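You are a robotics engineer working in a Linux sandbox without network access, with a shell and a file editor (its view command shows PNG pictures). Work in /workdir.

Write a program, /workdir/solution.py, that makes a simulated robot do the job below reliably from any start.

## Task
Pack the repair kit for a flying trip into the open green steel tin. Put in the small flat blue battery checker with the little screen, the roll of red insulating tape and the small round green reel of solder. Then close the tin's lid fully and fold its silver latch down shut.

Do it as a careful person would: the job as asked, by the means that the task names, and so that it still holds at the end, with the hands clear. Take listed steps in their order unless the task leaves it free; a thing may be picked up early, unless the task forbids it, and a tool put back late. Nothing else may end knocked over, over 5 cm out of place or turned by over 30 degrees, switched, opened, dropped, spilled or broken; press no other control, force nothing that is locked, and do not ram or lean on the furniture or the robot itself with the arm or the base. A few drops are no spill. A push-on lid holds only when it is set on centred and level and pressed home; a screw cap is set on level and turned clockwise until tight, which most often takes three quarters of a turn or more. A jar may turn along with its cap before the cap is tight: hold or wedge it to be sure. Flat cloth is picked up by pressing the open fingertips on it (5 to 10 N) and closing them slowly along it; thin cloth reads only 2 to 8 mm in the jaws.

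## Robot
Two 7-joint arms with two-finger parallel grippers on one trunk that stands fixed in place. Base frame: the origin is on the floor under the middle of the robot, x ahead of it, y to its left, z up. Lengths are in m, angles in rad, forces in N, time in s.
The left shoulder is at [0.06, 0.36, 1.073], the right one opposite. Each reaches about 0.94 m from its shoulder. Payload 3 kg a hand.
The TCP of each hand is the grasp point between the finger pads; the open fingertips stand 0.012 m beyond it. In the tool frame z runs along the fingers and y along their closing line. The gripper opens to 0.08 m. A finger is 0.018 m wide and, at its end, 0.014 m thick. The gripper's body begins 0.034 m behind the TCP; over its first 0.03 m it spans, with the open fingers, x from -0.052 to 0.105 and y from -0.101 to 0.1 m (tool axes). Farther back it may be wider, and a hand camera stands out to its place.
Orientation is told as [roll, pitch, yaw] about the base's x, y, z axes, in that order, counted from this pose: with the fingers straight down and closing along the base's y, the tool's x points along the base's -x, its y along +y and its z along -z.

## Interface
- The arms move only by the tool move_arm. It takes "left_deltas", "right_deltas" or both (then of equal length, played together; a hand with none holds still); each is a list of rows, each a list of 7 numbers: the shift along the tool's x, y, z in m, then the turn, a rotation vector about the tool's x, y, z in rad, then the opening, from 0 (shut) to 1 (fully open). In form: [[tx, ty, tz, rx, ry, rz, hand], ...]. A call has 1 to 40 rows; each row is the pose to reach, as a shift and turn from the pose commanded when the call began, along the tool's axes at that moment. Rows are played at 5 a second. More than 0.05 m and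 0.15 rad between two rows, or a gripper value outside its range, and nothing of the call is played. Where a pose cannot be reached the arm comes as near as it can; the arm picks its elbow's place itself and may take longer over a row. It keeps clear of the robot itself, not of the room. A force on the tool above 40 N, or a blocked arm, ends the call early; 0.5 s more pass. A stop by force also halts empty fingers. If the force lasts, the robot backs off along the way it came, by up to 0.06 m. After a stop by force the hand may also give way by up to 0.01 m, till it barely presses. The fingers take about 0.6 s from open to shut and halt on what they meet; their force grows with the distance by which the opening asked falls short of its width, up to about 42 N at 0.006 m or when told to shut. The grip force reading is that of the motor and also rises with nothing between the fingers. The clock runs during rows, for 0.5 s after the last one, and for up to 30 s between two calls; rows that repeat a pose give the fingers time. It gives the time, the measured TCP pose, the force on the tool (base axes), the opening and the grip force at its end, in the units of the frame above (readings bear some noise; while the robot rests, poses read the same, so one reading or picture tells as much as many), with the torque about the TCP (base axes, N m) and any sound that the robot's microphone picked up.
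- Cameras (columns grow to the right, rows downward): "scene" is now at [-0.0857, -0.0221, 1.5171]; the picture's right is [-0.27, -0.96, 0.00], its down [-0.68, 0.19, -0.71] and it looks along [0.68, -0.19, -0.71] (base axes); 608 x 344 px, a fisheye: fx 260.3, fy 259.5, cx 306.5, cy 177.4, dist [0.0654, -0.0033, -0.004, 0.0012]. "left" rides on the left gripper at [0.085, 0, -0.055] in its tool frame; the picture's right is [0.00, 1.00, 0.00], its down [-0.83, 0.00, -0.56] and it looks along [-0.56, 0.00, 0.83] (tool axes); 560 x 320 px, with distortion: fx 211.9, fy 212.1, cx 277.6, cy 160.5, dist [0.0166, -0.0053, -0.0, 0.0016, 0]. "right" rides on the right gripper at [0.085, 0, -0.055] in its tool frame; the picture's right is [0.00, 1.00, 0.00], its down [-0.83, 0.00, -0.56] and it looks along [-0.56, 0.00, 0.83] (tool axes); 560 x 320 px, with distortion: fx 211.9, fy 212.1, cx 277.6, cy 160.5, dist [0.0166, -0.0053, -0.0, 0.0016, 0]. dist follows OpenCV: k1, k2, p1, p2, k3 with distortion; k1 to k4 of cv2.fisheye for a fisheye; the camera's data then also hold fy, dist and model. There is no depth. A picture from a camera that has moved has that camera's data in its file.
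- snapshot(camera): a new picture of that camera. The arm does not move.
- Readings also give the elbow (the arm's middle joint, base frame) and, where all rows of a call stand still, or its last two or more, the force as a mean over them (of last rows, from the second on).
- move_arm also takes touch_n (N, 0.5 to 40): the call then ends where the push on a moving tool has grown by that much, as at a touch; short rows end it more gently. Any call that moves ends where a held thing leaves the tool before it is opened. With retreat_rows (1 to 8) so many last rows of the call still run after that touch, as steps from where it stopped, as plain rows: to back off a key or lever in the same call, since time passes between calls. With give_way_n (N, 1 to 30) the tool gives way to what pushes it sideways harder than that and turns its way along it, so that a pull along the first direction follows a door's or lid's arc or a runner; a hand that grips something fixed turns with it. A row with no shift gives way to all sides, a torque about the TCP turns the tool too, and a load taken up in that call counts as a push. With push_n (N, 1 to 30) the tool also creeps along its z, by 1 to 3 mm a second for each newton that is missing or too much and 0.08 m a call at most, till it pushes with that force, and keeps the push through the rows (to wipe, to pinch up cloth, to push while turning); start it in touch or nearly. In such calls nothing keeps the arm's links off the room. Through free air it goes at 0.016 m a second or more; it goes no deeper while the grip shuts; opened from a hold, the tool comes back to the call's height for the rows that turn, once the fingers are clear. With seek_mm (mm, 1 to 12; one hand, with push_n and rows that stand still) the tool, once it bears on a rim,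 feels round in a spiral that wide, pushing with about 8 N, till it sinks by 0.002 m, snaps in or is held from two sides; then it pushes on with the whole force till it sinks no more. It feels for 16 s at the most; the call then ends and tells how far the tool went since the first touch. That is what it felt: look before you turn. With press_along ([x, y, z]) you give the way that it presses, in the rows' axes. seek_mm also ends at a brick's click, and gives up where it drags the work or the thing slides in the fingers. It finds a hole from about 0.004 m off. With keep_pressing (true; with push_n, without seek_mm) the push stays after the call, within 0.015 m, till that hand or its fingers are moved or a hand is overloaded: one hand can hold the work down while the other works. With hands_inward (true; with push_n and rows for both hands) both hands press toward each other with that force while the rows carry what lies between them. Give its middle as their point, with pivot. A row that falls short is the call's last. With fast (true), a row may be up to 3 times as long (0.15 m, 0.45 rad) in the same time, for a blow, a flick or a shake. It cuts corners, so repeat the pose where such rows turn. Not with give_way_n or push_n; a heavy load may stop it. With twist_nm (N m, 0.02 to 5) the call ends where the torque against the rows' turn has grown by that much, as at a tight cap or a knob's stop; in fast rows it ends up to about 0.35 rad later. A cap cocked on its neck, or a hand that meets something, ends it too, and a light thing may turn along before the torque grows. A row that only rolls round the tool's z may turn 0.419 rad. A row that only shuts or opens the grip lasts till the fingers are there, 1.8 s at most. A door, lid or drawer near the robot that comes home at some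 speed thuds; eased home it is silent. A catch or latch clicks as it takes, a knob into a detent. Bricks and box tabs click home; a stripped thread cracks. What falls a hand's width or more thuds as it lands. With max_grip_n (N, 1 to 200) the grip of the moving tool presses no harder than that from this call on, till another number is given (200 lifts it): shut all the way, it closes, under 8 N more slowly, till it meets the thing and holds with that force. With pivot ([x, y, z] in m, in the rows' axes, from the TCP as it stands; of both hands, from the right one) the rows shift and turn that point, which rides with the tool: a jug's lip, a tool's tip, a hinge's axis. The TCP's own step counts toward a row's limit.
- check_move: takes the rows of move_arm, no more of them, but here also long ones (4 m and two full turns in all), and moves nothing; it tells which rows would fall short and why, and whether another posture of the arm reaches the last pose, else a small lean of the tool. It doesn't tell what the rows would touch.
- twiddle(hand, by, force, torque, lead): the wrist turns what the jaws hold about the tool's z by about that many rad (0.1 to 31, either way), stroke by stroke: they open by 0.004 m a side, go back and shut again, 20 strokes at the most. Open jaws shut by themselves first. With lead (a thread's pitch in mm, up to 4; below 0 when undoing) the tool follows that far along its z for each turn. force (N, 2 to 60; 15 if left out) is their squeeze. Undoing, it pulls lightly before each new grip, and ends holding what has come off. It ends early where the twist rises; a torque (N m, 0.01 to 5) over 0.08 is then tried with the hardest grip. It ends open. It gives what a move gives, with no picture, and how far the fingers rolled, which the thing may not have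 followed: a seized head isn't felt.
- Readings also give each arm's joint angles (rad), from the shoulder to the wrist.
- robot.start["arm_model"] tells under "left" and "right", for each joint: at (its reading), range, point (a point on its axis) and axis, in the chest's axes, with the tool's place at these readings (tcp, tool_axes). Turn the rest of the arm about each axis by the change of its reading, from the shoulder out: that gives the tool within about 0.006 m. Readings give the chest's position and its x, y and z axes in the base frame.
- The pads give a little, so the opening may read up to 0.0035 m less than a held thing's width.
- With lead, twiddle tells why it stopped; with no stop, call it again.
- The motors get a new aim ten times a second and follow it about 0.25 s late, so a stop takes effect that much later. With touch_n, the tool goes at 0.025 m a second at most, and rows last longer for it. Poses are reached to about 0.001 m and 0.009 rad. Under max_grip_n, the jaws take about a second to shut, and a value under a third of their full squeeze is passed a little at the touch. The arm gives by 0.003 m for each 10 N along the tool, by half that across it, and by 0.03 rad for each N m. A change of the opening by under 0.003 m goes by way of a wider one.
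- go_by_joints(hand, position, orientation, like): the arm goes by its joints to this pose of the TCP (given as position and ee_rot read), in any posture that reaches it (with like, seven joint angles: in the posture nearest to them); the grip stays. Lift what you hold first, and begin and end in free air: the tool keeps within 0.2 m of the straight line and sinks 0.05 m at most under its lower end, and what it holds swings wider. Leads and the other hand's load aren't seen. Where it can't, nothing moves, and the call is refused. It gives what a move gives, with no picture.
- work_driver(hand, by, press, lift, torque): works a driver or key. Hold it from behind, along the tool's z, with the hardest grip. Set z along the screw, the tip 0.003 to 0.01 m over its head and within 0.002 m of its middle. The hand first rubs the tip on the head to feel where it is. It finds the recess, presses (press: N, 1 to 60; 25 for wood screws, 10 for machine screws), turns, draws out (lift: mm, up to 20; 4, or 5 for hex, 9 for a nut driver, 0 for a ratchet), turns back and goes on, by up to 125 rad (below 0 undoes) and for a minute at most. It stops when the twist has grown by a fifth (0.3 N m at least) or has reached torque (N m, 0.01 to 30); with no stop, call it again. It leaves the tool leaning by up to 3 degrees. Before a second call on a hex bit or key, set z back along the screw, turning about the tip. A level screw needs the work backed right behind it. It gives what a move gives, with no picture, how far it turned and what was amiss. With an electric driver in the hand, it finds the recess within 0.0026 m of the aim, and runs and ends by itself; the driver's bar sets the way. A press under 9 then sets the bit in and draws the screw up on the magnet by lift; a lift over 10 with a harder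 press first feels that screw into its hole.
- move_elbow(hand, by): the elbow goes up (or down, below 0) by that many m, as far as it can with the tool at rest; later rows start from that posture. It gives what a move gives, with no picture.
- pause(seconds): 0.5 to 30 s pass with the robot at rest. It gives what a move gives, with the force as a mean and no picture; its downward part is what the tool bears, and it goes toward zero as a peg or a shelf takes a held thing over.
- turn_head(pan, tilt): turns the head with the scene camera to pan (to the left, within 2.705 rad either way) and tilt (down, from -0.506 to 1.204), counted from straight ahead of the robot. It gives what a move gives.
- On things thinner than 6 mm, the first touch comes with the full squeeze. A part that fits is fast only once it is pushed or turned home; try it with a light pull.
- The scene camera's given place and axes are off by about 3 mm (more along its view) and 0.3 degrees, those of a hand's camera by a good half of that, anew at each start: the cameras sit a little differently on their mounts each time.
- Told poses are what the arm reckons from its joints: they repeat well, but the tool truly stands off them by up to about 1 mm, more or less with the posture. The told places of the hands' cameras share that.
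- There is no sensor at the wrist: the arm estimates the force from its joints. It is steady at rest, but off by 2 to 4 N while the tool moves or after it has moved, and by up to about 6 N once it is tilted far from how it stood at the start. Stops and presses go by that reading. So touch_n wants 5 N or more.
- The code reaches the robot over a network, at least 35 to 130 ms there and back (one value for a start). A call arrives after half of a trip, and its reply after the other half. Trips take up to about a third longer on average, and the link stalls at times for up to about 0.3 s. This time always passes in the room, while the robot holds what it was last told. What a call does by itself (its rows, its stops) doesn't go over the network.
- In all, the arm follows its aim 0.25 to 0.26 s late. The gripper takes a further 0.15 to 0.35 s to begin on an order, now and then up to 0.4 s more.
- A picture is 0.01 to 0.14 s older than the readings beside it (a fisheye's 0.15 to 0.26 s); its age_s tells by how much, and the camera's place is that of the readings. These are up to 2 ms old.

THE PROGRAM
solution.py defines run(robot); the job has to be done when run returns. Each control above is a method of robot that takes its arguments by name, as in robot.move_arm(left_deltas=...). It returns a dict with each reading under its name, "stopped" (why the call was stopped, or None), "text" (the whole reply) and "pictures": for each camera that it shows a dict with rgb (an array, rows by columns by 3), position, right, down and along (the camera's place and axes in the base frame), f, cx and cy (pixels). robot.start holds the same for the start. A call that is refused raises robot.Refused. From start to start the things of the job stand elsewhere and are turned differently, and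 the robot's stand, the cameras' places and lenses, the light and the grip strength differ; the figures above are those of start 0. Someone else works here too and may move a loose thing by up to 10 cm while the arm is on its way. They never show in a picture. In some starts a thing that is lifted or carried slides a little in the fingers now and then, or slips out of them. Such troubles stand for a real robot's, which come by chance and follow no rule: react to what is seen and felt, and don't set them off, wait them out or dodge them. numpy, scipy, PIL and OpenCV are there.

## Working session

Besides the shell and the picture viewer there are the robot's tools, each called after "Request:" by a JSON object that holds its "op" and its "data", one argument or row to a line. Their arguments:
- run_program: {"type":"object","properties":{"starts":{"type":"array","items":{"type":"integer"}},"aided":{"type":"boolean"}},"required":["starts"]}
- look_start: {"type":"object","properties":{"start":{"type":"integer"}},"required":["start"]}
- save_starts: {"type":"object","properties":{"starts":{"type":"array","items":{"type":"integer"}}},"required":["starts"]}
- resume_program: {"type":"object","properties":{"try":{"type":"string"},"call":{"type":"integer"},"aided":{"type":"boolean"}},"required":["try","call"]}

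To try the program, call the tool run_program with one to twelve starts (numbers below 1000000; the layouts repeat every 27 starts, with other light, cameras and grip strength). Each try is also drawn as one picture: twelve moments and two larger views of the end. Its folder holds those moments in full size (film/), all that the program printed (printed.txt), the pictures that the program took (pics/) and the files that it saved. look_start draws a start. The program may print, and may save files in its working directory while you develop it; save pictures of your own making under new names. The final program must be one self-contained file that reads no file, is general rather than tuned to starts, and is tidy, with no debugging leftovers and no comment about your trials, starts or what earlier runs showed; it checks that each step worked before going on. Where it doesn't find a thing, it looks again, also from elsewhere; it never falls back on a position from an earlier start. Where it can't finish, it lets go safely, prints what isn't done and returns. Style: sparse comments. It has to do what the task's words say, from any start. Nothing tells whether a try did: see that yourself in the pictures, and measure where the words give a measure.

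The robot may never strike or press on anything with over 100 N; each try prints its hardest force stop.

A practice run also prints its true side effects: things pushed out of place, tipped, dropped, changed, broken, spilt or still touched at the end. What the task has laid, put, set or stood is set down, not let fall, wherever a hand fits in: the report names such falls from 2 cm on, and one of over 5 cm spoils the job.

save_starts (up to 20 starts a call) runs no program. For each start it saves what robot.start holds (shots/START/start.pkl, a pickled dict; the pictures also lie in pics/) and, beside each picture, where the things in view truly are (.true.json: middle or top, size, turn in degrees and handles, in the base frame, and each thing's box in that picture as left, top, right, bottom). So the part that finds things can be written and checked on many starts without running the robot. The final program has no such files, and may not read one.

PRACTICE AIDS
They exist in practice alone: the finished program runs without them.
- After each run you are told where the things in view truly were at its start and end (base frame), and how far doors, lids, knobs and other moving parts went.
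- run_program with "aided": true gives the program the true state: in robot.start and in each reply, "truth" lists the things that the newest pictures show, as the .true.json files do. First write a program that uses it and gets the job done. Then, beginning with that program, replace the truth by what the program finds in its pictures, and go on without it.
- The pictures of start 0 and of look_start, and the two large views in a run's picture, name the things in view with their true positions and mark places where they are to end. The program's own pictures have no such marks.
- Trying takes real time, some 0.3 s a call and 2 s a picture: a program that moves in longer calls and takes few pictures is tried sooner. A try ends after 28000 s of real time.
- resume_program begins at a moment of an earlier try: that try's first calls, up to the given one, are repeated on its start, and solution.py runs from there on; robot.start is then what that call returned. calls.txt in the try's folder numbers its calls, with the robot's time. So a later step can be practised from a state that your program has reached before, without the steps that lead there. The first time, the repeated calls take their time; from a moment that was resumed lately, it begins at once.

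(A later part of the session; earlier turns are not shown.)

```bash
cd /workdir && cat src/e_body.py src/f_job.py
```

```text
# ---------------------------------------------------------------- moving

class Body:
    """The robot's controls in terms of the base frame, with its latest readings."""

    def __init__(self, robot):
        self.robot, self.state, self.clicks = robot, robot.start, 0
        self.arms = {side: Arm(side, robot.start) for side in HANDS}
        self.aims = {side: self.pose(side) for side in HANDS}
        self.openings = {side: self.width(side) for side in HANDS}
        self.tints = dict.fromkeys(CAMERAS, BENCH_TINT)

    def pose(self, side):
        return np.r_[self.state[side + "_position"], self.state[side + "_ee_rot"]]

    def joints(self, side):
        return np.array(self.state[side + "_joint angles"])

    def width(self, side):
        return self.state[side + "_width"]

    def call(self, control, **arguments):
        try:
            reply = getattr(self.robot, control)(**arguments)
        except self.robot.Refused as refusal:
            raise Trouble(f"{control} was refused ({refusal})") from None
        if "left_position" in reply:
            self.state = reply
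        self.clicks += any(line.startswith("heard") and "click" in line for line in reply["text"].splitlines())
        return reply

    def _arrive(self, side, aim, reply):
        pose = self.pose(side)
        miss = max(np.linalg.norm(pose[:3] - aim[:3]), np.linalg.norm(rotvec(axes_of(pose).T @ axes_of(aim))) / 6)
        self.aims[side] = aim if miss < 0.002 and not reply["stopped"] else pose
        return reply["stopped"] or ("the arm fell short" if miss > 0.008 else None)

    def move(self, side, poses, opening=None, step=0.025, **options):
        """Go through poses in straight runs; returns why that ended early, or None."""
        if opening is not None:
            self.openings[side] = opening
        way = [(self.aims[side][:3], axes_of(self.aims[side]))]
        for pose in [*poses, poses[-1]]:
            p, R = way[-1]
            shift, swing = pose[:3] - p, rotvec(R.T @ axes_of(pose))
            n = int(max(np.linalg.norm(shift), np.linalg.norm(swing) / 4) / step) + 1
            way += [(p + s * shift, R @ Rotation.from_rotvec(s * swing).as_matrix()) for s in np.arange(1, n + 1) / n]
        for first in range(1, len(way), 40):
            p, R, part = self.aims[side][:3], axes_of(self.aims[side]), way[first:first + 40]
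            rows = np.array([[*(R.T @ (q - p)), *rotvec(R.T @ Q), min(self.openings[side] / 0.08, 1)] for q, Q in part])
            reply = self.call("move_arm", **{side + "_deltas": rows.tolist()}, **options)
            stopped = self._arrive(side, pose_of(*part[-1]), reply)
            if stopped:
                return stopped
        return None

    def go(self, side, poses, **options):
        stopped = self.move(side, poses, **options)
        if stopped:
            raise Trouble(f"the {side} hand was stopped ({stopped})")

    def grip(self, side, opening, **options):
        if abs(opening - self.openings[side]) > 0.002 or options:
            self.move(side, [self.aims[side]] * (2 if opening else 4), opening, **options)

    def travel(self, side, postures):
        arm, before = self.arms[side], self.joints(side)
        for posture in postures:
            hops = int(np.abs((posture - before) * JOINT_WEIGHTS).max() / 0.8) + 1
            for q in np.linspace(before, posture, hops + 1)[1:]:
                pose = pose_of(*arm.pose(q))
                reply = self.call("go_by_joints", hand=side, position=pose[:3].tolist(), orientation=pose[3:].tolist(),
                                  like=q.tolist())
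                stopped = self._arrive(side, pose, reply)
                if stopped:
                    raise Trouble(f"the {side} arm was stopped ({stopped})")
            before = posture

    def face(self, point, aside=0.0):
        toward = point - self.robot.start["pictures"]["scene"]["position"]
        tilt = np.arctan2(-toward[2], np.hypot(*toward[:2]))
        self.call("turn_head", pan=float(np.arctan2(toward[1], toward[0]) + aside), tilt=float(min(tilt, 1.2)))

    def view(self, camera, picture=None, held=np.zeros((0, 3))):
        picture = picture or self.call("snapshot", camera=camera)["pictures"][camera]
        parts = [self.arms[side].spheres(self.joints(side), self.width(side)) for side in HANDS]
        centres, radii = (np.concatenate(values) for values in zip(*parts, (held, np.full(len(held), 0.022))))
        view = View(picture, (centres, radii), self.tints[camera])
        self.tints[camera] = view.tint
        return view


# ---------------------------------------------------------------- the job

TIN_MATCH, THING_MATCH = 0.7, 0.5
ATTEMPTS = 6


def other(side):
    return HANDS[side == "left"]


def rest_posture(arm):
    q, _ = arm.postures(np.array([[0.33, -0.44 * arm.inward, 1.4, 0, 0, 0]]), 0.02)
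    return q[(arm.swivel(q) + np.abs(q[:, 2])).argmin()]


def carried(pose, old, new):
    """A pose that was planned for something at the place old (x, y, z, yaw), now that it is at the place new."""
    turned = wrap(new[3] - old[3])
    return np.r_[new[:3] + turn(2, turned) @ (pose[:3] - old[:3]), pose[3:5], pose[5] + turned]


def apart(old, new):
    return np.linalg.norm(new[:2] - old[:2]) + 0.05 * abs(wrap(new[3] - old[3]))


class Job:
    def __init__(self, robot):
        self.body = Body(robot)
        self.rests = {side: rest_posture(arm) for side, arm in self.body.arms.items()}
        self.tin = self.bench = None
        self.things, self.packed, self.relayed = {}, [], set()
        self.pile = np.array([0, -0.014, TIN_FLOOR])
        self.held = self.way_out = None
        self.latched = False

    # Getting about

    def space(self, side, without=None):
        arms, things = self.body.arms, {name: place for name, place in self.things.items() if name != without}
        return Space(arms[side], self.tin, things, arms[other(side)].spheres(self.rests[other(side)], 0.08))

    def travel(self, side, goal, load=None):
        space, width = self.space(side), self.body.width(side)
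        for _ in range(3):
            way = space.route(self.body.joints(side), goal, width, load, None if load is None else self.bench)
            if way:
                return self.body.travel(side, way[1])
            keys = [self.body.aims[side], shifted(self.body.aims[side], 0.06 * EZ)]
            if not space.passable(self.body.joints(side), keys, width, 0.0, load):
                break
            self.body.go(side, keys[1:], touch_n=10)
        raise Trouble(f"the {side} arm has no free way")

    def park(self, side):
        if np.abs(self.body.joints(side) - self.rests[side]).max() > 0.2:
            self.travel(side, self.rests[side])

    def reach(self, side, posture, opening=0.08):
        self.park(other(side))
        self.body.grip(side, opening)
        self.travel(side, posture)

    def back_out(self):
        if self.way_out:
            (side, poses), self.way_out = self.way_out, None
            self.body.go(side, poses)

    # Looking

    def views(self, *cameras):
        held = np.zeros((0, 3))
        if self.held:
            pose = self.body.pose(self.held[1].side)
            held = pose[:3] + self.held[1].load @ axes_of(pose).T
        return [self.body.view(camera, held=held) for camera in cameras]

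    def view_of(self, point, distances, avoid=()):
        """A hand camera's view of a point, from elsewhere than the places to avoid."""
        options = [(*plan_view(self.space(side), point, distances, self.body.joints(side), avoid=avoid), side)
                   for side in HANDS]
        options = [(costs[0], side, postures[0]) for postures, costs, side in options if len(costs)]
        if not options:
            return []
        _, side, posture = min(options)
        self.reach(side, posture)
        return self.views(side)

    def survey(self):
        """Find the tin and the things, and map the bench."""
        body = self.body
        views = [body.view(camera, picture) for camera, picture in body.robot.start["pictures"].items()]
        place, match = find_tin(views, BENCH_GUESS)
        for side in HANDS:
            body.travel(side, [self.rests[side]])
        ahead = np.array([0.7, 0, BENCH_GUESS])
        views += self.views(*HANDS)
        for aside in (0, 0.9, -0.9):
            body.face(place[:3] if match > TIN_MATCH else ahead, aside)
            views += self.views("scene")
            place, match = fit_tin(views, place, level=True) if match > TIN_MATCH else find_tin(views, BENCH_GUESS)
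            if match > TIN_MATCH:
                break
        else:
            raise Trouble("the tin was not found")
        self.tin = Tin(*place)
        for name in SIZES:
            self.notice(name, views)
        self.bench = Bench(views, self.tin, self.things)

    def check_tin(self, views):
        """Bring the tin's place up to date; returns how far it was from the one last known."""
        before = self.tin.place()
        place, match = fit_tin(views, before)
        if match < TIN_MATCH:
            found = [find_tin(views, before[2], lid) for lid in (LID_OPEN, 0.0)]
            place, match = max(found, key=lambda pair: pair[1])
        if match < TIN_MATCH:
            raise Trouble("the tin is not to be seen where it was")
        self.tin = Tin(*place)
        return apart(before, place)

    def notice(self, name, views, radius=2.0):
        """Whether the views show the thing on the bench, within the radius of its last place."""
        last, z = self.things.get(name), self.tin.origin[2]
        region = self.tin.beside(plane(z))
        fits = []
        if last is not None:
            region &= np.linalg.norm(MAP - last[:2], axis=-1) < radius
            fits.append(fit_thing(views, name, np.r_[last[:2], z, last[3]], self.tin))
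        fits.append(find_thing(views, name, z, self.tin, region))
        place, match = max(fits, key=lambda pair: pair[1])
        if match > THING_MATCH:
            self.things[name] = place
        return match > THING_MATCH

    def lies_in_tin(self, name, views):
        """Whether the views show the thing in the tin; if so, it counts as packed."""
        top = self.pile[2] + LOOKS[name][0][0][:, 2].max()
        for view in views:
            share, middle = seen_in_tin(view, name, self.tin, top)
            if share > 0.1:
                self.things.pop(name, None)
                self.packed.append(name)
                if np.abs(self.tin.local(middle)[:2] - self.pile[:2]).max() < 0.04:
                    self.pile = np.r_[self.pile[:2], top]
                return True
        return False

    def search(self, name):
        """Look for a thing on the bench and in the tin, from one place after another."""
        for side in HANDS:
            self.park(side)
        views = self.views(*CAMERAS)
        self.check_tin(views)
        if self.notice(name, views):
            return
        last = self.things.pop(name, None)
        if self.lies_in_tin(name, self.view_of(self.tin.world([0, 0, 0.03]), (0.28, 0.34))):
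            return
        round_tin = self.tin.world([(0, 0.17, 0), (0, -0.15, 0), (0.22, 0, 0), (-0.22, 0, 0)])
        for point in ([] if last is None else [last[:3]]) + list(round_tin):
            views = self.view_of(point, (0.3, 0.36, 0.42), [view.eye for view in views])
            if self.notice(name, views) or self.lies_in_tin(name, views):
                return
        raise Trouble(f"the {name} was not found")

    # Packing

    def choose(self, name):
        place, spaces = self.things[name], [self.space(side, name) for side in HANDS]
        target = tin_target(self.tin, name, self.tin.world(self.pile))
        entries = [plan_entries(space, name, target) for space in spaces]
        plan = cheapest(plan_carry(space, self.bench, name, place, ways) for space, ways in zip(spaces, entries))
        if plan and (plan.fall < 0.036 or name in self.relayed):
            return plan
        return plan_relay(spaces, self.bench, name, place, entries, plan.cost - 1 if plan else np.inf) or plan

    def holds(self, side, name):
        return self.body.openings[side] == 0 and -0.005 < self.body.width(side) - SIZES[name][0] < 0.003

    def take(self, name, plan):
        """Pick a thing up; False where it lies elsewhere than the plan has it."""
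        body, side, opening, planned = self.body, plan.side, opening_for(name), self.things[name]
        self.reach(side, plan.start, opening)
        hover = backed(plan.grasp, APPROACH)
        for height in (0.05, 0.0):
            if not self.notice(name, self.views(side), 0.16):
                raise Trouble(f"the {name} is not to be seen where it was")
            grasp = carried(plan.grasp, planned, self.things[name])
            keys = [body.aims[side], backed(grasp, height + 0.03), backed(grasp, height)]
            if apart(planned, self.things[name]) > 0.015 or not self.space(side, name).passable(
                    body.joints(side), keys + [grasp], opening, 0.0):
                self.back_out()
                return False
            self.way_out = side, [keys[1], hover]
            if body.move(side, keys[1:], step=0.005, touch_n=8):
                if height or body.pose(side)[2] > grasp[2] + 0.007:
                    raise Trouble(f"the fingers met something on the way to the {name}")
                body.go(side, [shifted(body.pose(side), 0.004 * EZ)])
        plan.grasp = body.aims[side]
        body.grip(side, 0.0)
        if not self.holds(side, name):
            body.grip(side, opening)
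            raise Trouble(f"the {name} was not gripped squarely")
        self.held = name, plan, self.things.pop(name)
        self.back_out()
        return True

    def let_go(self):
        name, plan, _ = self.held
        self.body.grip(plan.side, opening_for(name))
        self.held = None
        self.back_out()

    def set_down(self, pose, above, place):
        """Lower the held thing till it stands on the bench, and let it go."""
        name, plan, _ = self.held
        self.way_out = plan.side, [above]
        if not self.body.move(plan.side, [above, pose + 0.2 * (above - pose)], step=0.005, touch_n=8):
            self.body.move(plan.side, [shifted(pose, -0.008 * EZ)], step=0.002, touch_n=7)
        self.things[name] = place
        self.let_go()

    def put_in(self, name, plan):
        body, side, opening, planned = self.body, plan.side, opening_for(name), self.tin.place()
        for shift in (0, 0.005, 0.009):
            self.check_tin(self.views(side, "scene"))
            above, goal = (shifted(carried(pose, planned, self.tin.place()), self.tin.axes[:, 1] * shift)
                           for pose in (plan.above, plan.goal))
            down = (goal - above) / (above[2] - goal[2])
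            # Going on as deep as the hand fits keeps the fall short even where the pile has slid.
            ends = [goal + down * share * (goal[2] - self.tin.origin[2] - DEEPEST) for share in (1, 0.5, 0)]
            ends = [end for end in ends
                    if self.space(side).passable(body.joints(side), [above, end], opening, 0.0, plan.load)]
            if not ends:
                raise Trouble("the tin stands so that the hand does not fit in")
            body.go(side, [above], touch_n=8)
            self.way_out = side, [above]
            if not body.move(side, [goal - 0.02 * down], step=0.005, touch_n=8):
                body.move(side, ends[:1], step=0.002, touch_n=7)
            if not self.holds(side, name):
                raise Trouble(f"the {name} slipped out over the tin")
            short = body.pose(side)[2] - goal[2]
            if short < 0.012 and plan.fall + short < 0.048:
                self.pile[:2] = self.tin.local(goal[:3] + axes_of(goal) @ plan.load.mean(0))[:2]
                self.let_go()
                return self.peek(name, side)
            self.back_out()
        raise Trouble(f"the {name} did not go deep enough into the tin")

    def peek(self, name, side):
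        body, here = self.body, self.body.aims[side]
        for shift in ((0, 0.035, 0.04), (0, 0.02, 0.03), (0, 0, 0.04)):
            pose = shifted(here, self.tin.axes @ shift)
            if self.space(side).passable(body.joints(side), [here, pose], body.width(side), 0.008):
                body.go(side, [pose])
                break
        if not self.lies_in_tin(name, self.views(side)):
            raise Trouble(f"the {name} does not show in the tin")

    def drag(self, name):
        plan = cheapest(plan_drag(self.space(side, name), self.bench, name, self.things[name]) for side in HANDS)
        if not plan:
            raise Stuck(f"no way was found to take the {name} into the tin")
        body, side, planned = self.body, plan.side, self.things[name]
        self.reach(side, plan.start, PRESS_WIDTH[name])
        self.notice(name, self.views(side), 0.16)
        if apart(planned, self.things[name]) > 0.015:
            return
        start, press, end, leave = (carried(pose, planned, self.things[name]) for pose in plan.keys)
        self.way_out = side, [start]
        body.go(side, [backed(press, 0.012)], step=0.005, touch_n=8)
        if not body.move(side, [backed(press, -0.008)], step=0.0015, touch_n=6):
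            raise Trouble(f"the fingertips missed the {name}")
        body.move(side, [shifted(body.aims[side], end[:3] - press[:3])], step=0.005, push_n=7)
        self.way_out = side, [backed(body.aims[side], 0.03), leave]
        self.back_out()
        self.things[name] = self.things[name] + np.r_[end[:2] - press[:2], 0, 0]

    def pack(self, name):
        """One move towards having the thing in the tin; returns whether it is there."""
        if name not in self.things and name not in self.packed:
            self.search(name)
        if name not in self.packed:
            plan = self.choose(name)
            if not plan:
                self.drag(name)
            elif self.take(name, plan):
                self.body.travel(plan.side, plan.way)
                if plan.spot is None:
                    self.put_in(name, plan)
                else:
                    self.set_down(plan.goal, plan.above, plan.spot)
                    self.relayed.add(name)
        return name in self.packed

    # Closing

    def shut_lid(self):
        if self.tin.lid == 0:
            return True
        plan = cheapest(plan_lid(self.space(side)) for side in HANDS)
        if not plan:
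            raise Stuck("the lid is out of reach")
        body, side = self.body, plan.side
        self.reach(side, plan.start, 0.07)
        if self.check_tin(self.views(side, "scene")) > 0.015 or self.tin.lid == 0:
            return False
        swing = lid_poses(self.tin, *plan.grip, np.r_[np.linspace(0, 0.86, 22), np.linspace(0.89, 1.02, 12)])[0]
        self.way_out = side, [backed(swing[0], 0.06)]
        body.go(side, [backed(swing[0], 0.05), swing[0]], step=0.005, touch_n=8)
        body.grip(side, 0.0, max_grip_n=10)
        try:
            if abs(body.width(side) - LATCH_WIDTH) > 0.004:
                raise Trouble("the latch was missed")
            stopped = body.move(side, swing[1:])
            self.way_out = side, [shifted(body.aims[side], 0.04 * EZ)]
        finally:
            body.grip(side, 0.056, max_grip_n=200)
        self.tin = self.tin.hinged(0.0, LATCH_OPEN)
        self.back_out()
        self.check_lid(self.views(side, "scene"))
        if self.tin.lid > 0:
            raise Trouble(f"the lid is still open ({stopped})")
        return True

    def check_lid(self, views):
        standing = lid_standing(views, self.tin)
        if standing is not None:
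            self.tin = self.tin.hinged(LID_OPEN if standing > 0.5 else 0.0, LATCH_OPEN)

    def fold_latch(self):
        plan = cheapest(plan_fold(self.space(side)) for side in HANDS)
        if not plan:
            raise Stuck("the latch is out of reach")
        body, side, clicks = self.body, plan.side, self.body.clicks
        self.reach(side, plan.start, 0.0)
        if self.check_tin(self.views(side, "scene")) > 0.015:
            return False
        keys = fold_poses(self.tin, *plan.grip)[0]
        self.way_out = side, keys[:1]
        body.go(side, keys[:2])
        body.go(side, keys[2:4], step=0.004, touch_n=12)
        self.way_out = side, keys[2::-1]
        for push in np.arange(0.0025, 0.018, 0.0025):
            if body.clicks > clicks or body.move(side, [shifted(keys[3], push * self.tin.axes[:, 1])], touch_n=12):
                break
        self.latched = body.clicks > clicks
        self.back_out()
        if not self.latched:
            raise Trouble("the latch did not click")
        return True

    # The whole

    def recover(self):
        """Back out, and set down whatever is still held."""
        if self.held and not self.holds(self.held[1].side, self.held[0]):
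            self.let_go()
        self.back_out()
        if self.held:
            _, plan, place = self.held
            self.travel(plan.side, plan.start, plan.load)
            self.set_down(plan.grasp, backed(plan.grasp, APPROACH), place)

    def persist(self, step, *arguments):
        """Repeat a step till it has worked; after trouble, make safe and look anew."""
        troubled = False
        for _ in range(ATTEMPTS):
            try:
                if troubled:
                    self.recover()
                    self.look_anew(*arguments)
                troubled = False
                if step(*arguments):
                    return True
            except Stuck as reason:
                print(f"Stuck: {reason}.")
                return False
            except Trouble as trouble:
                print(f"Trouble: {trouble}.")
                troubled = True
        return False

    def look_anew(self, name=None):
        if name:
            return self.search(name)
        for side in HANDS:
            self.park(side)
        views = self.views(*CAMERAS)
        self.check_lid(views)
        self.check_tin(views)

    def work(self):
        self.survey()
        for name in 2 * list(SIZES):
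            if name not in self.packed:
                self.persist(self.pack, name)
                self.recover()
        if len(self.packed) == len(SIZES) and self.persist(self.shut_lid):
            self.persist(self.fold_latch)

    def finish(self):
        self.recover()
        for side in HANDS if self.tin else ():
            self.park(side)

    def undone(self):
        left = [f"the {name} is not in the tin" for name in SIZES if name not in self.packed]
        if self.tin is None or self.tin.lid > 0:
            left.append("the lid is not shut")
        if not self.latched:
            left.append("the latch is not folded shut")
        return left


def run(robot):
    job = Job(robot)
    for stage in (job.work, job.finish):
        try:
            stage()
        except Trouble as trouble:
            print(f"Gave up: {trouble}.")
    print("Not done: " + "; ".join(job.undone()) + "." if job.undone() else "The kit is packed and the tin is latched.")
```

```bash
cd /workdir && cat dev/hook.py dev/lg.py dev/see_test.py dev/offline.py dev/mk.sh dev/ed.py dev/tab.py; ls runs | tail -30
```

```text
# ======== DEV ONLY
import threading, os, sys, time, pickle, traceback
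def _dev():
    global run, fit_tin, fit_thing, lid_standing
    plain_run = run
    import builtins
    FH = open('dev.log', 'w')
    def print(*a, **k): builtins.print(*a, file=FH, flush=True)
    def loud(*a): print(*a); builtins.print(*a)
    globals()['print'] = loud
    TR = {}; LOG = []; T0 = time.time(); JOB = []
    NM = {'checker': 'pack checker', 'tape': 'insulating tape', 'reel': 'solder reel'}
    def tin_truth():
        t = TR.get('steel battery tin')
        if not t: return None
        c = np.array([*t['centre'][:2], 0.9]) + turn(2, rad(t['yaw'])) @ [0, 0.003 if TR.get('battery tin lid', {}).get('now', 98) > -99 else 0, 0]
        return np.r_[c, rad(t['yaw'])]
    def tin_err(p):
        c = tin_truth()
        if c is None: return ''
        return f"err(tin xyz)={((p[:3]-c[:3])@turn(2,c[3])*1000).round(1)} {np.degrees(wrap(p[3]-c[3])):+.1f} lid={TR.get('battery tin lid',{}).get('now')} latch={TR.get('battery tin latch',{}).get('now')}"
    def thing_err(name, p):
        t = TR.get(NM[name])
        if not t or p is None: return ''
        return f"err={((p[:2]-t['centre'][:2])*1000).round(1)} {np.degrees(wrap(p[3]-rad(t['yaw']))) if name=='checker' else 0:+.0f} true={t['centre']}"
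    call0 = Body.call
    def call(self, control, **a):
        r = call0(self, control, **a)
        for t in r.get('truth') or []: TR[t['name']] = t
        if control in ('move_arm', 'go_by_joints'):
            h = a.get('hand') or ('left' if 'left_deltas' in a else 'right')
            heard = [l for l in r['text'].splitlines() if l.startswith('heard')]
            opts = {k: v for k, v in a.items() if k.endswith('_n')}
            ex = f"rows={len(a[h+'_deltas'])}" if control == 'move_arm' else f"dq={np.abs(np.array(a['like'])-r[h+'_joint angles']).max():.2f}"
            print(f"      {r['time_s']:.1f} {control[:4]} {h} {ex} {opts or ''} p={r[h+'_position']} r={np.degrees(r[h+'_ee_rot']).round().tolist()} F={r[h+'_wrist_force']} w={r[h+'_width']} {str(r['stopped'])[:60] if r['stopped'] else ''} {heard or ''}")
        return r
    Body.call = call
    view0 = Body.view
    def view(self, camera, picture=None, held=np.zeros((0, 3))):
        given = picture is not None
        picture = picture or self.call("snapshot", camera=camera)["pictures"][camera]
        if given:
            for t in self.robot.start.get('truth') or []: TR[t['name']] = t
        tint = self.tints[camera]
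        v = view0(self, camera, picture, held)
        parts = [self.arms[s].spheres(self.joints(s), self.width(s)) for s in HANDS]
        sp = tuple(np.concatenate(x) for x in zip(*parts, (held, np.full(len(held), 0.022))))
        pic = dict(picture); pic['rgb'] = cv2.imencode('.png', np.asarray(picture['rgb']))[1]
        j = JOB[0]
        LOG.append(dict(cam=camera, pic=pic, spheres=sp, tint=tint, truth=dict(TR), t=self.state['time_s'], stack=[f.name for f in traceback.extract_stack()[-5:-1]],
                        tin=None if j.tin is None else j.tin.place(), things=dict(j.things), poses={s: self.pose(s) for s in HANDS}, q={s: self.joints(s) for s in HANDS},
                        held=j.held and (j.held[0], j.held[1].__dict__, j.held[2])))
        print(f"    view#{len(LOG)-1} {camera} tint={v.tint.round(2)}")
        return v
    Body.view = view
    init0 = Job.__init__
    def init(self, robot): JOB.append(self); init0(self, robot)
    Job.__init__ = init
    ft0 = fit_tin
    def fit_tin(views, place, *a, **k):
        p, m = ft0(views, place, *a, **k); print(f"    fit_tin n={len(views)} m={m:.2f} {p.round(3)} {tin_err(p)}"); return p, m
    fh0 = fit_thing
    def fit_thing(views, name, *a, **k):
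        p, m = fh0(views, name, *a, **k)
        if m > 0.25: print(f"    fit_{name} n={len(views)} m={m:.2f} {p.round(3)} {thing_err(name, p)}")
        return p, m
    ls0 = lid_standing
    def lid_standing(*a):
        r = ls0(*a); print('    lid_standing', r, TR.get('battery tin lid', {}).get('now')); return r
    def trace(name):
        f0 = getattr(Job, name)
        def f(self, *a, **k):
            print(f"  > {name} {[x for x in a if isinstance(x, str)]} sim={self.body.state['time_s']:.0f} real={time.time()-T0:.0f}")
            r = f0(self, *a, **k)
            if name == 'choose' and r: print(f"    plan {r.side} c={r.cost:.1f} fall={r.fall:.3f} drop={r.drop:.3f} grasp={np.degrees(r.grasp[3:]).round()} goal={self.tin.local(r.goal[:3]).round(3)} {np.degrees(r.goal[3:]).round()} hops={len(r.way)} spot={r.spot}")
            if name == 'lies_in_tin':
                t = TR.get(NM[a[0]]); print(f"    in tin {r} pile={self.pile.round(3)} true={self.tin.local(np.array(t['centre'])).round(3) if t else None}", [round(seen_in_tin(v, a[0], self.tin, self.pile[2])[0], 2) for v in a[1]])
            sys.stdout.flush()
            return r
        setattr(Job, name, f)
    for n in 'survey search choose take put_in set_down peek drag shut_lid fold_latch recover finish lies_in_tin view_of park'.split(): trace(n)
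    def dump(): pickle.dump(LOG, open('log.pkl', 'wb'))
    def run(robot):
        def bark():
            loud('WATCHDOG'); sys.stdout.flush(); dump(); os._exit(3)
        dog = threading.Timer(1500, bark); dog.daemon = True; dog.start()
        np.set_printoptions(suppress=True, linewidth=200)
        try: plain_run(robot)
        except Exception: loud(traceback.format_exc()[-600:])
        finally: dog.cancel(); dump(); print(f'real={time.time()-T0:.0f} cpu={time.process_time():.0f}')
_dev()
import sys,pickle,time,os,glob; sys.path.insert(0,'/workdir/dev')
os.system('/workdir/dev/build.sh /tmp/all%d.py'%os.getpid()); exec(compile(open('/tmp/all%d.py'%os.getpid()).read(),'/tmp/all%d.py'%os.getpid(),'exec'))
np.set_printoptions(suppress=True,linewidth=200,precision=3)
NM={'checker':'pack checker','tape':'insulating tape','reel':'solder reel'}
def load(run): return pickle.load(open(f'/workdir/runs/{run}/log.pkl','rb'))
def rgb(e): return cv2.imdecode(e['pic']['rgb'],1)
def mkview(e):
    return View(dict(e['pic'],rgb=rgb(e)),e['spheres'],e['tint'])
def true_tin(e):
    t=e['truth']['steel battery tin']; l=e['truth'].get('battery tin lid',{}).get('now',98)
    return Tin(*(np.array([*t['centre'][:2],0.9])+turn(2,rad(t['yaw']))@[0,0.003,0]),rad(t['yaw']),rad(l))
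def true_place(e,n):
    t=e['truth'][NM[n]]; return np.array([*t['centre'][:2],0.9,rad(t['yaw'])])
def sheet(ims,cols,out='/tmp/s.png',labels=None):
    h=max(i.shape[0] for i in ims); w=max(i.shape[1] for i in ims); rows=-(-len(ims)//cols)
    S=np.zeros((rows*h,cols*w,3),np.uint8)
    for k,i in enumerate(ims):
        i=np.clip(i,0,255).astype(np.uint8).copy()
        if labels: cv2.putText(i,str(labels[k]),(3,14),0,0.45,(255,255,0),1)
        S[k//cols*h:k//cols*h+i.shape[0],k%cols*w:k%cols*w+i.shape[1]]=i
    cv2.imwrite(out,S[...,::-1])
if __name__=='__main__':
    ims=[];lab=[]
    for a in sys.argv[2:]:
        r,ks=a.split(':'); L=load(r)
        for k in ks.split(','): ims.append(255*(rgb(L[int(k)])/255)**0.7); lab.append(f'{r}#{k}')
    sheet(ims,int(sys.argv[1]),labels=lab)
import sys,time,pickle; sys.path.insert(0,'dev')
import os; os.system('/workdir/dev/build.sh /tmp/all%d.py'%os.getpid()); exec(compile(open('/tmp/all%d.py'%os.getpid()).read(),'/tmp/all%d.py'%os.getpid(),'exec'))
from tab import truth
NAMES={'checker':'pack checker','tape':'insulating tape','reel':'solder reel'}
def start_views(s):
    st=pickle.load(open(f'shots/{s}/start.pkl','rb')); arms={h:Arm(h,st) for h in HANDS}
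    sp=[arms[h].spheres(np.array(st[h+'_joint angles']),0.08) for h in HANDS]
    sp=np.vstack([c for c,_ in sp]),np.concatenate([r for _,r in sp])
    return [View(st['pictures'][c],sp,BENCH_TINT) for c in('scene','left','right')]
if __name__=='__main__':
  for s in map(int,sys.argv[1:] or range(40)):
    t0=time.time(); T=truth(s); views=start_views(s); t1=time.time()
    t=T['steel battery tin']; c=np.array([*t['centre'][:2],0.9])+turn(2,rad(t['yaw']))@[0,0.003,0]
    place,m=find_tin(views,0.9); t2=time.time()
    out=f"{s:2d} tin {((place[:3]-c)*1000).round(1)} {np.degrees(wrap(place[3]-rad(t['yaw']))):+.1f} m={m:.2f}"
    tin=Tin(*place)
    for n,k in NAMES.items():
        p,m=find_thing(views,n,place[2],tin)
        out+=f" | {n} "+(f"{((p[:2]-T[k]['centre'][:2])*1000).round(0)} m={m:.2f}" if p is not None else 'none')
        out+=' (%.2f)'%find_thing(views,n,place[2],tin,np.linalg.norm(MAP-T[k]['centre'][:2],axis=-1)>0.07)[1]
        if n=='checker' and p is not None: out+=f" {np.degrees(wrap(p[3]-rad(T[k]['yaw']))):+.0f}"
    print(out,f'{t1-t0:.1f} {t2-t1:.1f} {time.time()-t2:.1f}',flush=True)
import sys; sys.path.insert(0,'dev')
from see_test import *
def setup(s):
    T=truth(s); st=pickle.load(open(f'shots/{s}/start.pkl','rb')); arms={h:Arm(h,st) for h in HANDS}
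    t=T['steel battery tin']; tin=Tin(*(np.array([*t['centre'][:2],0.9])+turn(2,rad(t['yaw']))@[0,0.003,0]),rad(t['yaw']))
    things={n:np.array([*T[m]['centre'][:2],0.9,rad(T[m]['yaw'])]) for n,m in NAMES.items()}
    park={}
    for h in HANDS:
        q,_=arms[h].postures(np.array([[0.33,-0.44*arms[h].inward,1.4,0,0,0]]),0.02); park[h]=q[(arms[h].swivel(q)+np.abs(q[:,2])).argmin()]
    B=Bench(start_views(s),tin,things)
    return arms,tin,things,park,B
def show(p):
    P=arms[p.side].pose(between(np.array([p.start]+p.way),[8]*len(p.way)))[0]
    return f" {p.side} c={p.cost:.1f} fall={p.fall*1000:.0f}/{p.drop*1000:.0f} g_p={np.degrees(p.grasp[4]):.0f} rel={np.degrees(p.goal[3:5]).round()} hops={len(p.way)} zmax={P[:,2].max():.2f} xmin={P[:,0].min():.2f}"
if __name__=='__main__':
  for s in map(int,sys.argv[1:] or range(27)):
    arms,tin,things,park,B=setup(s); print('start',s,'yaw',round(np.degrees(tin.yaw)))
    support=TIN_FLOOR
    for n in NAMES:
        place=things.pop(n); target=tin_target(tin,n,tin.world([0,-.014,support])); t0=time.time()
        sp=[Space(arms[h],tin,things,arms[o].spheres(park[o],0.08)) for h,o in zip(HANDS,HANDS[::-1])]
        en=[plan_entries(x,n,target) for x in sp]
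        for attempt in range(3):
            p=cheapest(plan_carry(x,B,n,place,e) for x,e in zip(sp,en)); out=f'   {n:8s}'+(show(p) if p else ' none')
            if p and (p.fall<0.036 or attempt): break
            r=plan_relay(sp,B,n,place,en,p.cost-1 if p else 99)
            if r: print(out,'-> relay',show(r),r.spot.round(2),f'{time.time()-t0:.1f}s'); place=r.spot; continue
            if p: out+=' (no better relay)'; break
            if attempt: break
            d=cheapest(plan_drag(x,B,n,place) for x in sp)
            if not d: break
            place=place+np.r_[d.keys[2,:2]-d.keys[1,:2],0,0]; print(out,'-> drag',d.side,round(d.cost,1),np.degrees(d.keys[1,3:]).round(),place.round(2),f'{time.time()-t0:.1f}s')
        print(out,f'{time.time()-t0:.1f}s',flush=True); support+=0.02
#!/bin/bash
# mk.sh dev|final
cd /workdir
if [ "$1" = final ]; then cat src/*.py > solution.py; else cat src/*.py dev/hook.py > solution.py; fi
python3 -c "import ast;ast.parse(open('solution.py').read())" && ! grep -n "while " solution.py | grep -v '"""\|#' ; wc -l solution.py
def sub(f,a,b):
    f='/workdir/'+f
    s=open(f).read(); assert s.count(a)==1,(f,a,s.count(a)); open(f,'w').write(s.replace(a,b))
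import json,pickle,glob,numpy as np
def truth(s):
    T={}
    for c in ['scene','left','right']:
        for t in json.load(open(f'shots/{s}/pics/000_{c}.true.json'))['things']:
            T.setdefault(t['name'],dict(t,seen=''))['seen']+=c[0]
    return T
if __name__=='__main__':
  for s in range(40):
    T=truth(s); d=pickle.load(open(f'shots/{s}/start.pkl','rb'))
    print(s,'L',d['left_position'],'R',d['right_position'],'head',d['head pan, tilt'],'chest',d['chest position'])
    for n,t in T.items():
        if 'size' in t: print('   ',n,t['centre'],t['size'],t['yaw'],t['foot_top_z'],t['seen'])
        else: print('   ',n,t['centre'],'h',t['handles'],'ax',t['axis'],'piv',t['pivot'],t['now'],t['shut_open'],t['seen'])
002_start1
004_start1
005_start1
006_start1
007_start1
008_start1
009_start1
010_start1
011_start1
012_start0
013_start1
014_start0
014_start12
014_start16
014_start17
014_start2
014_start22
014_start24
014_start26
014_start3
014_start4
014_start7
014_start8
```

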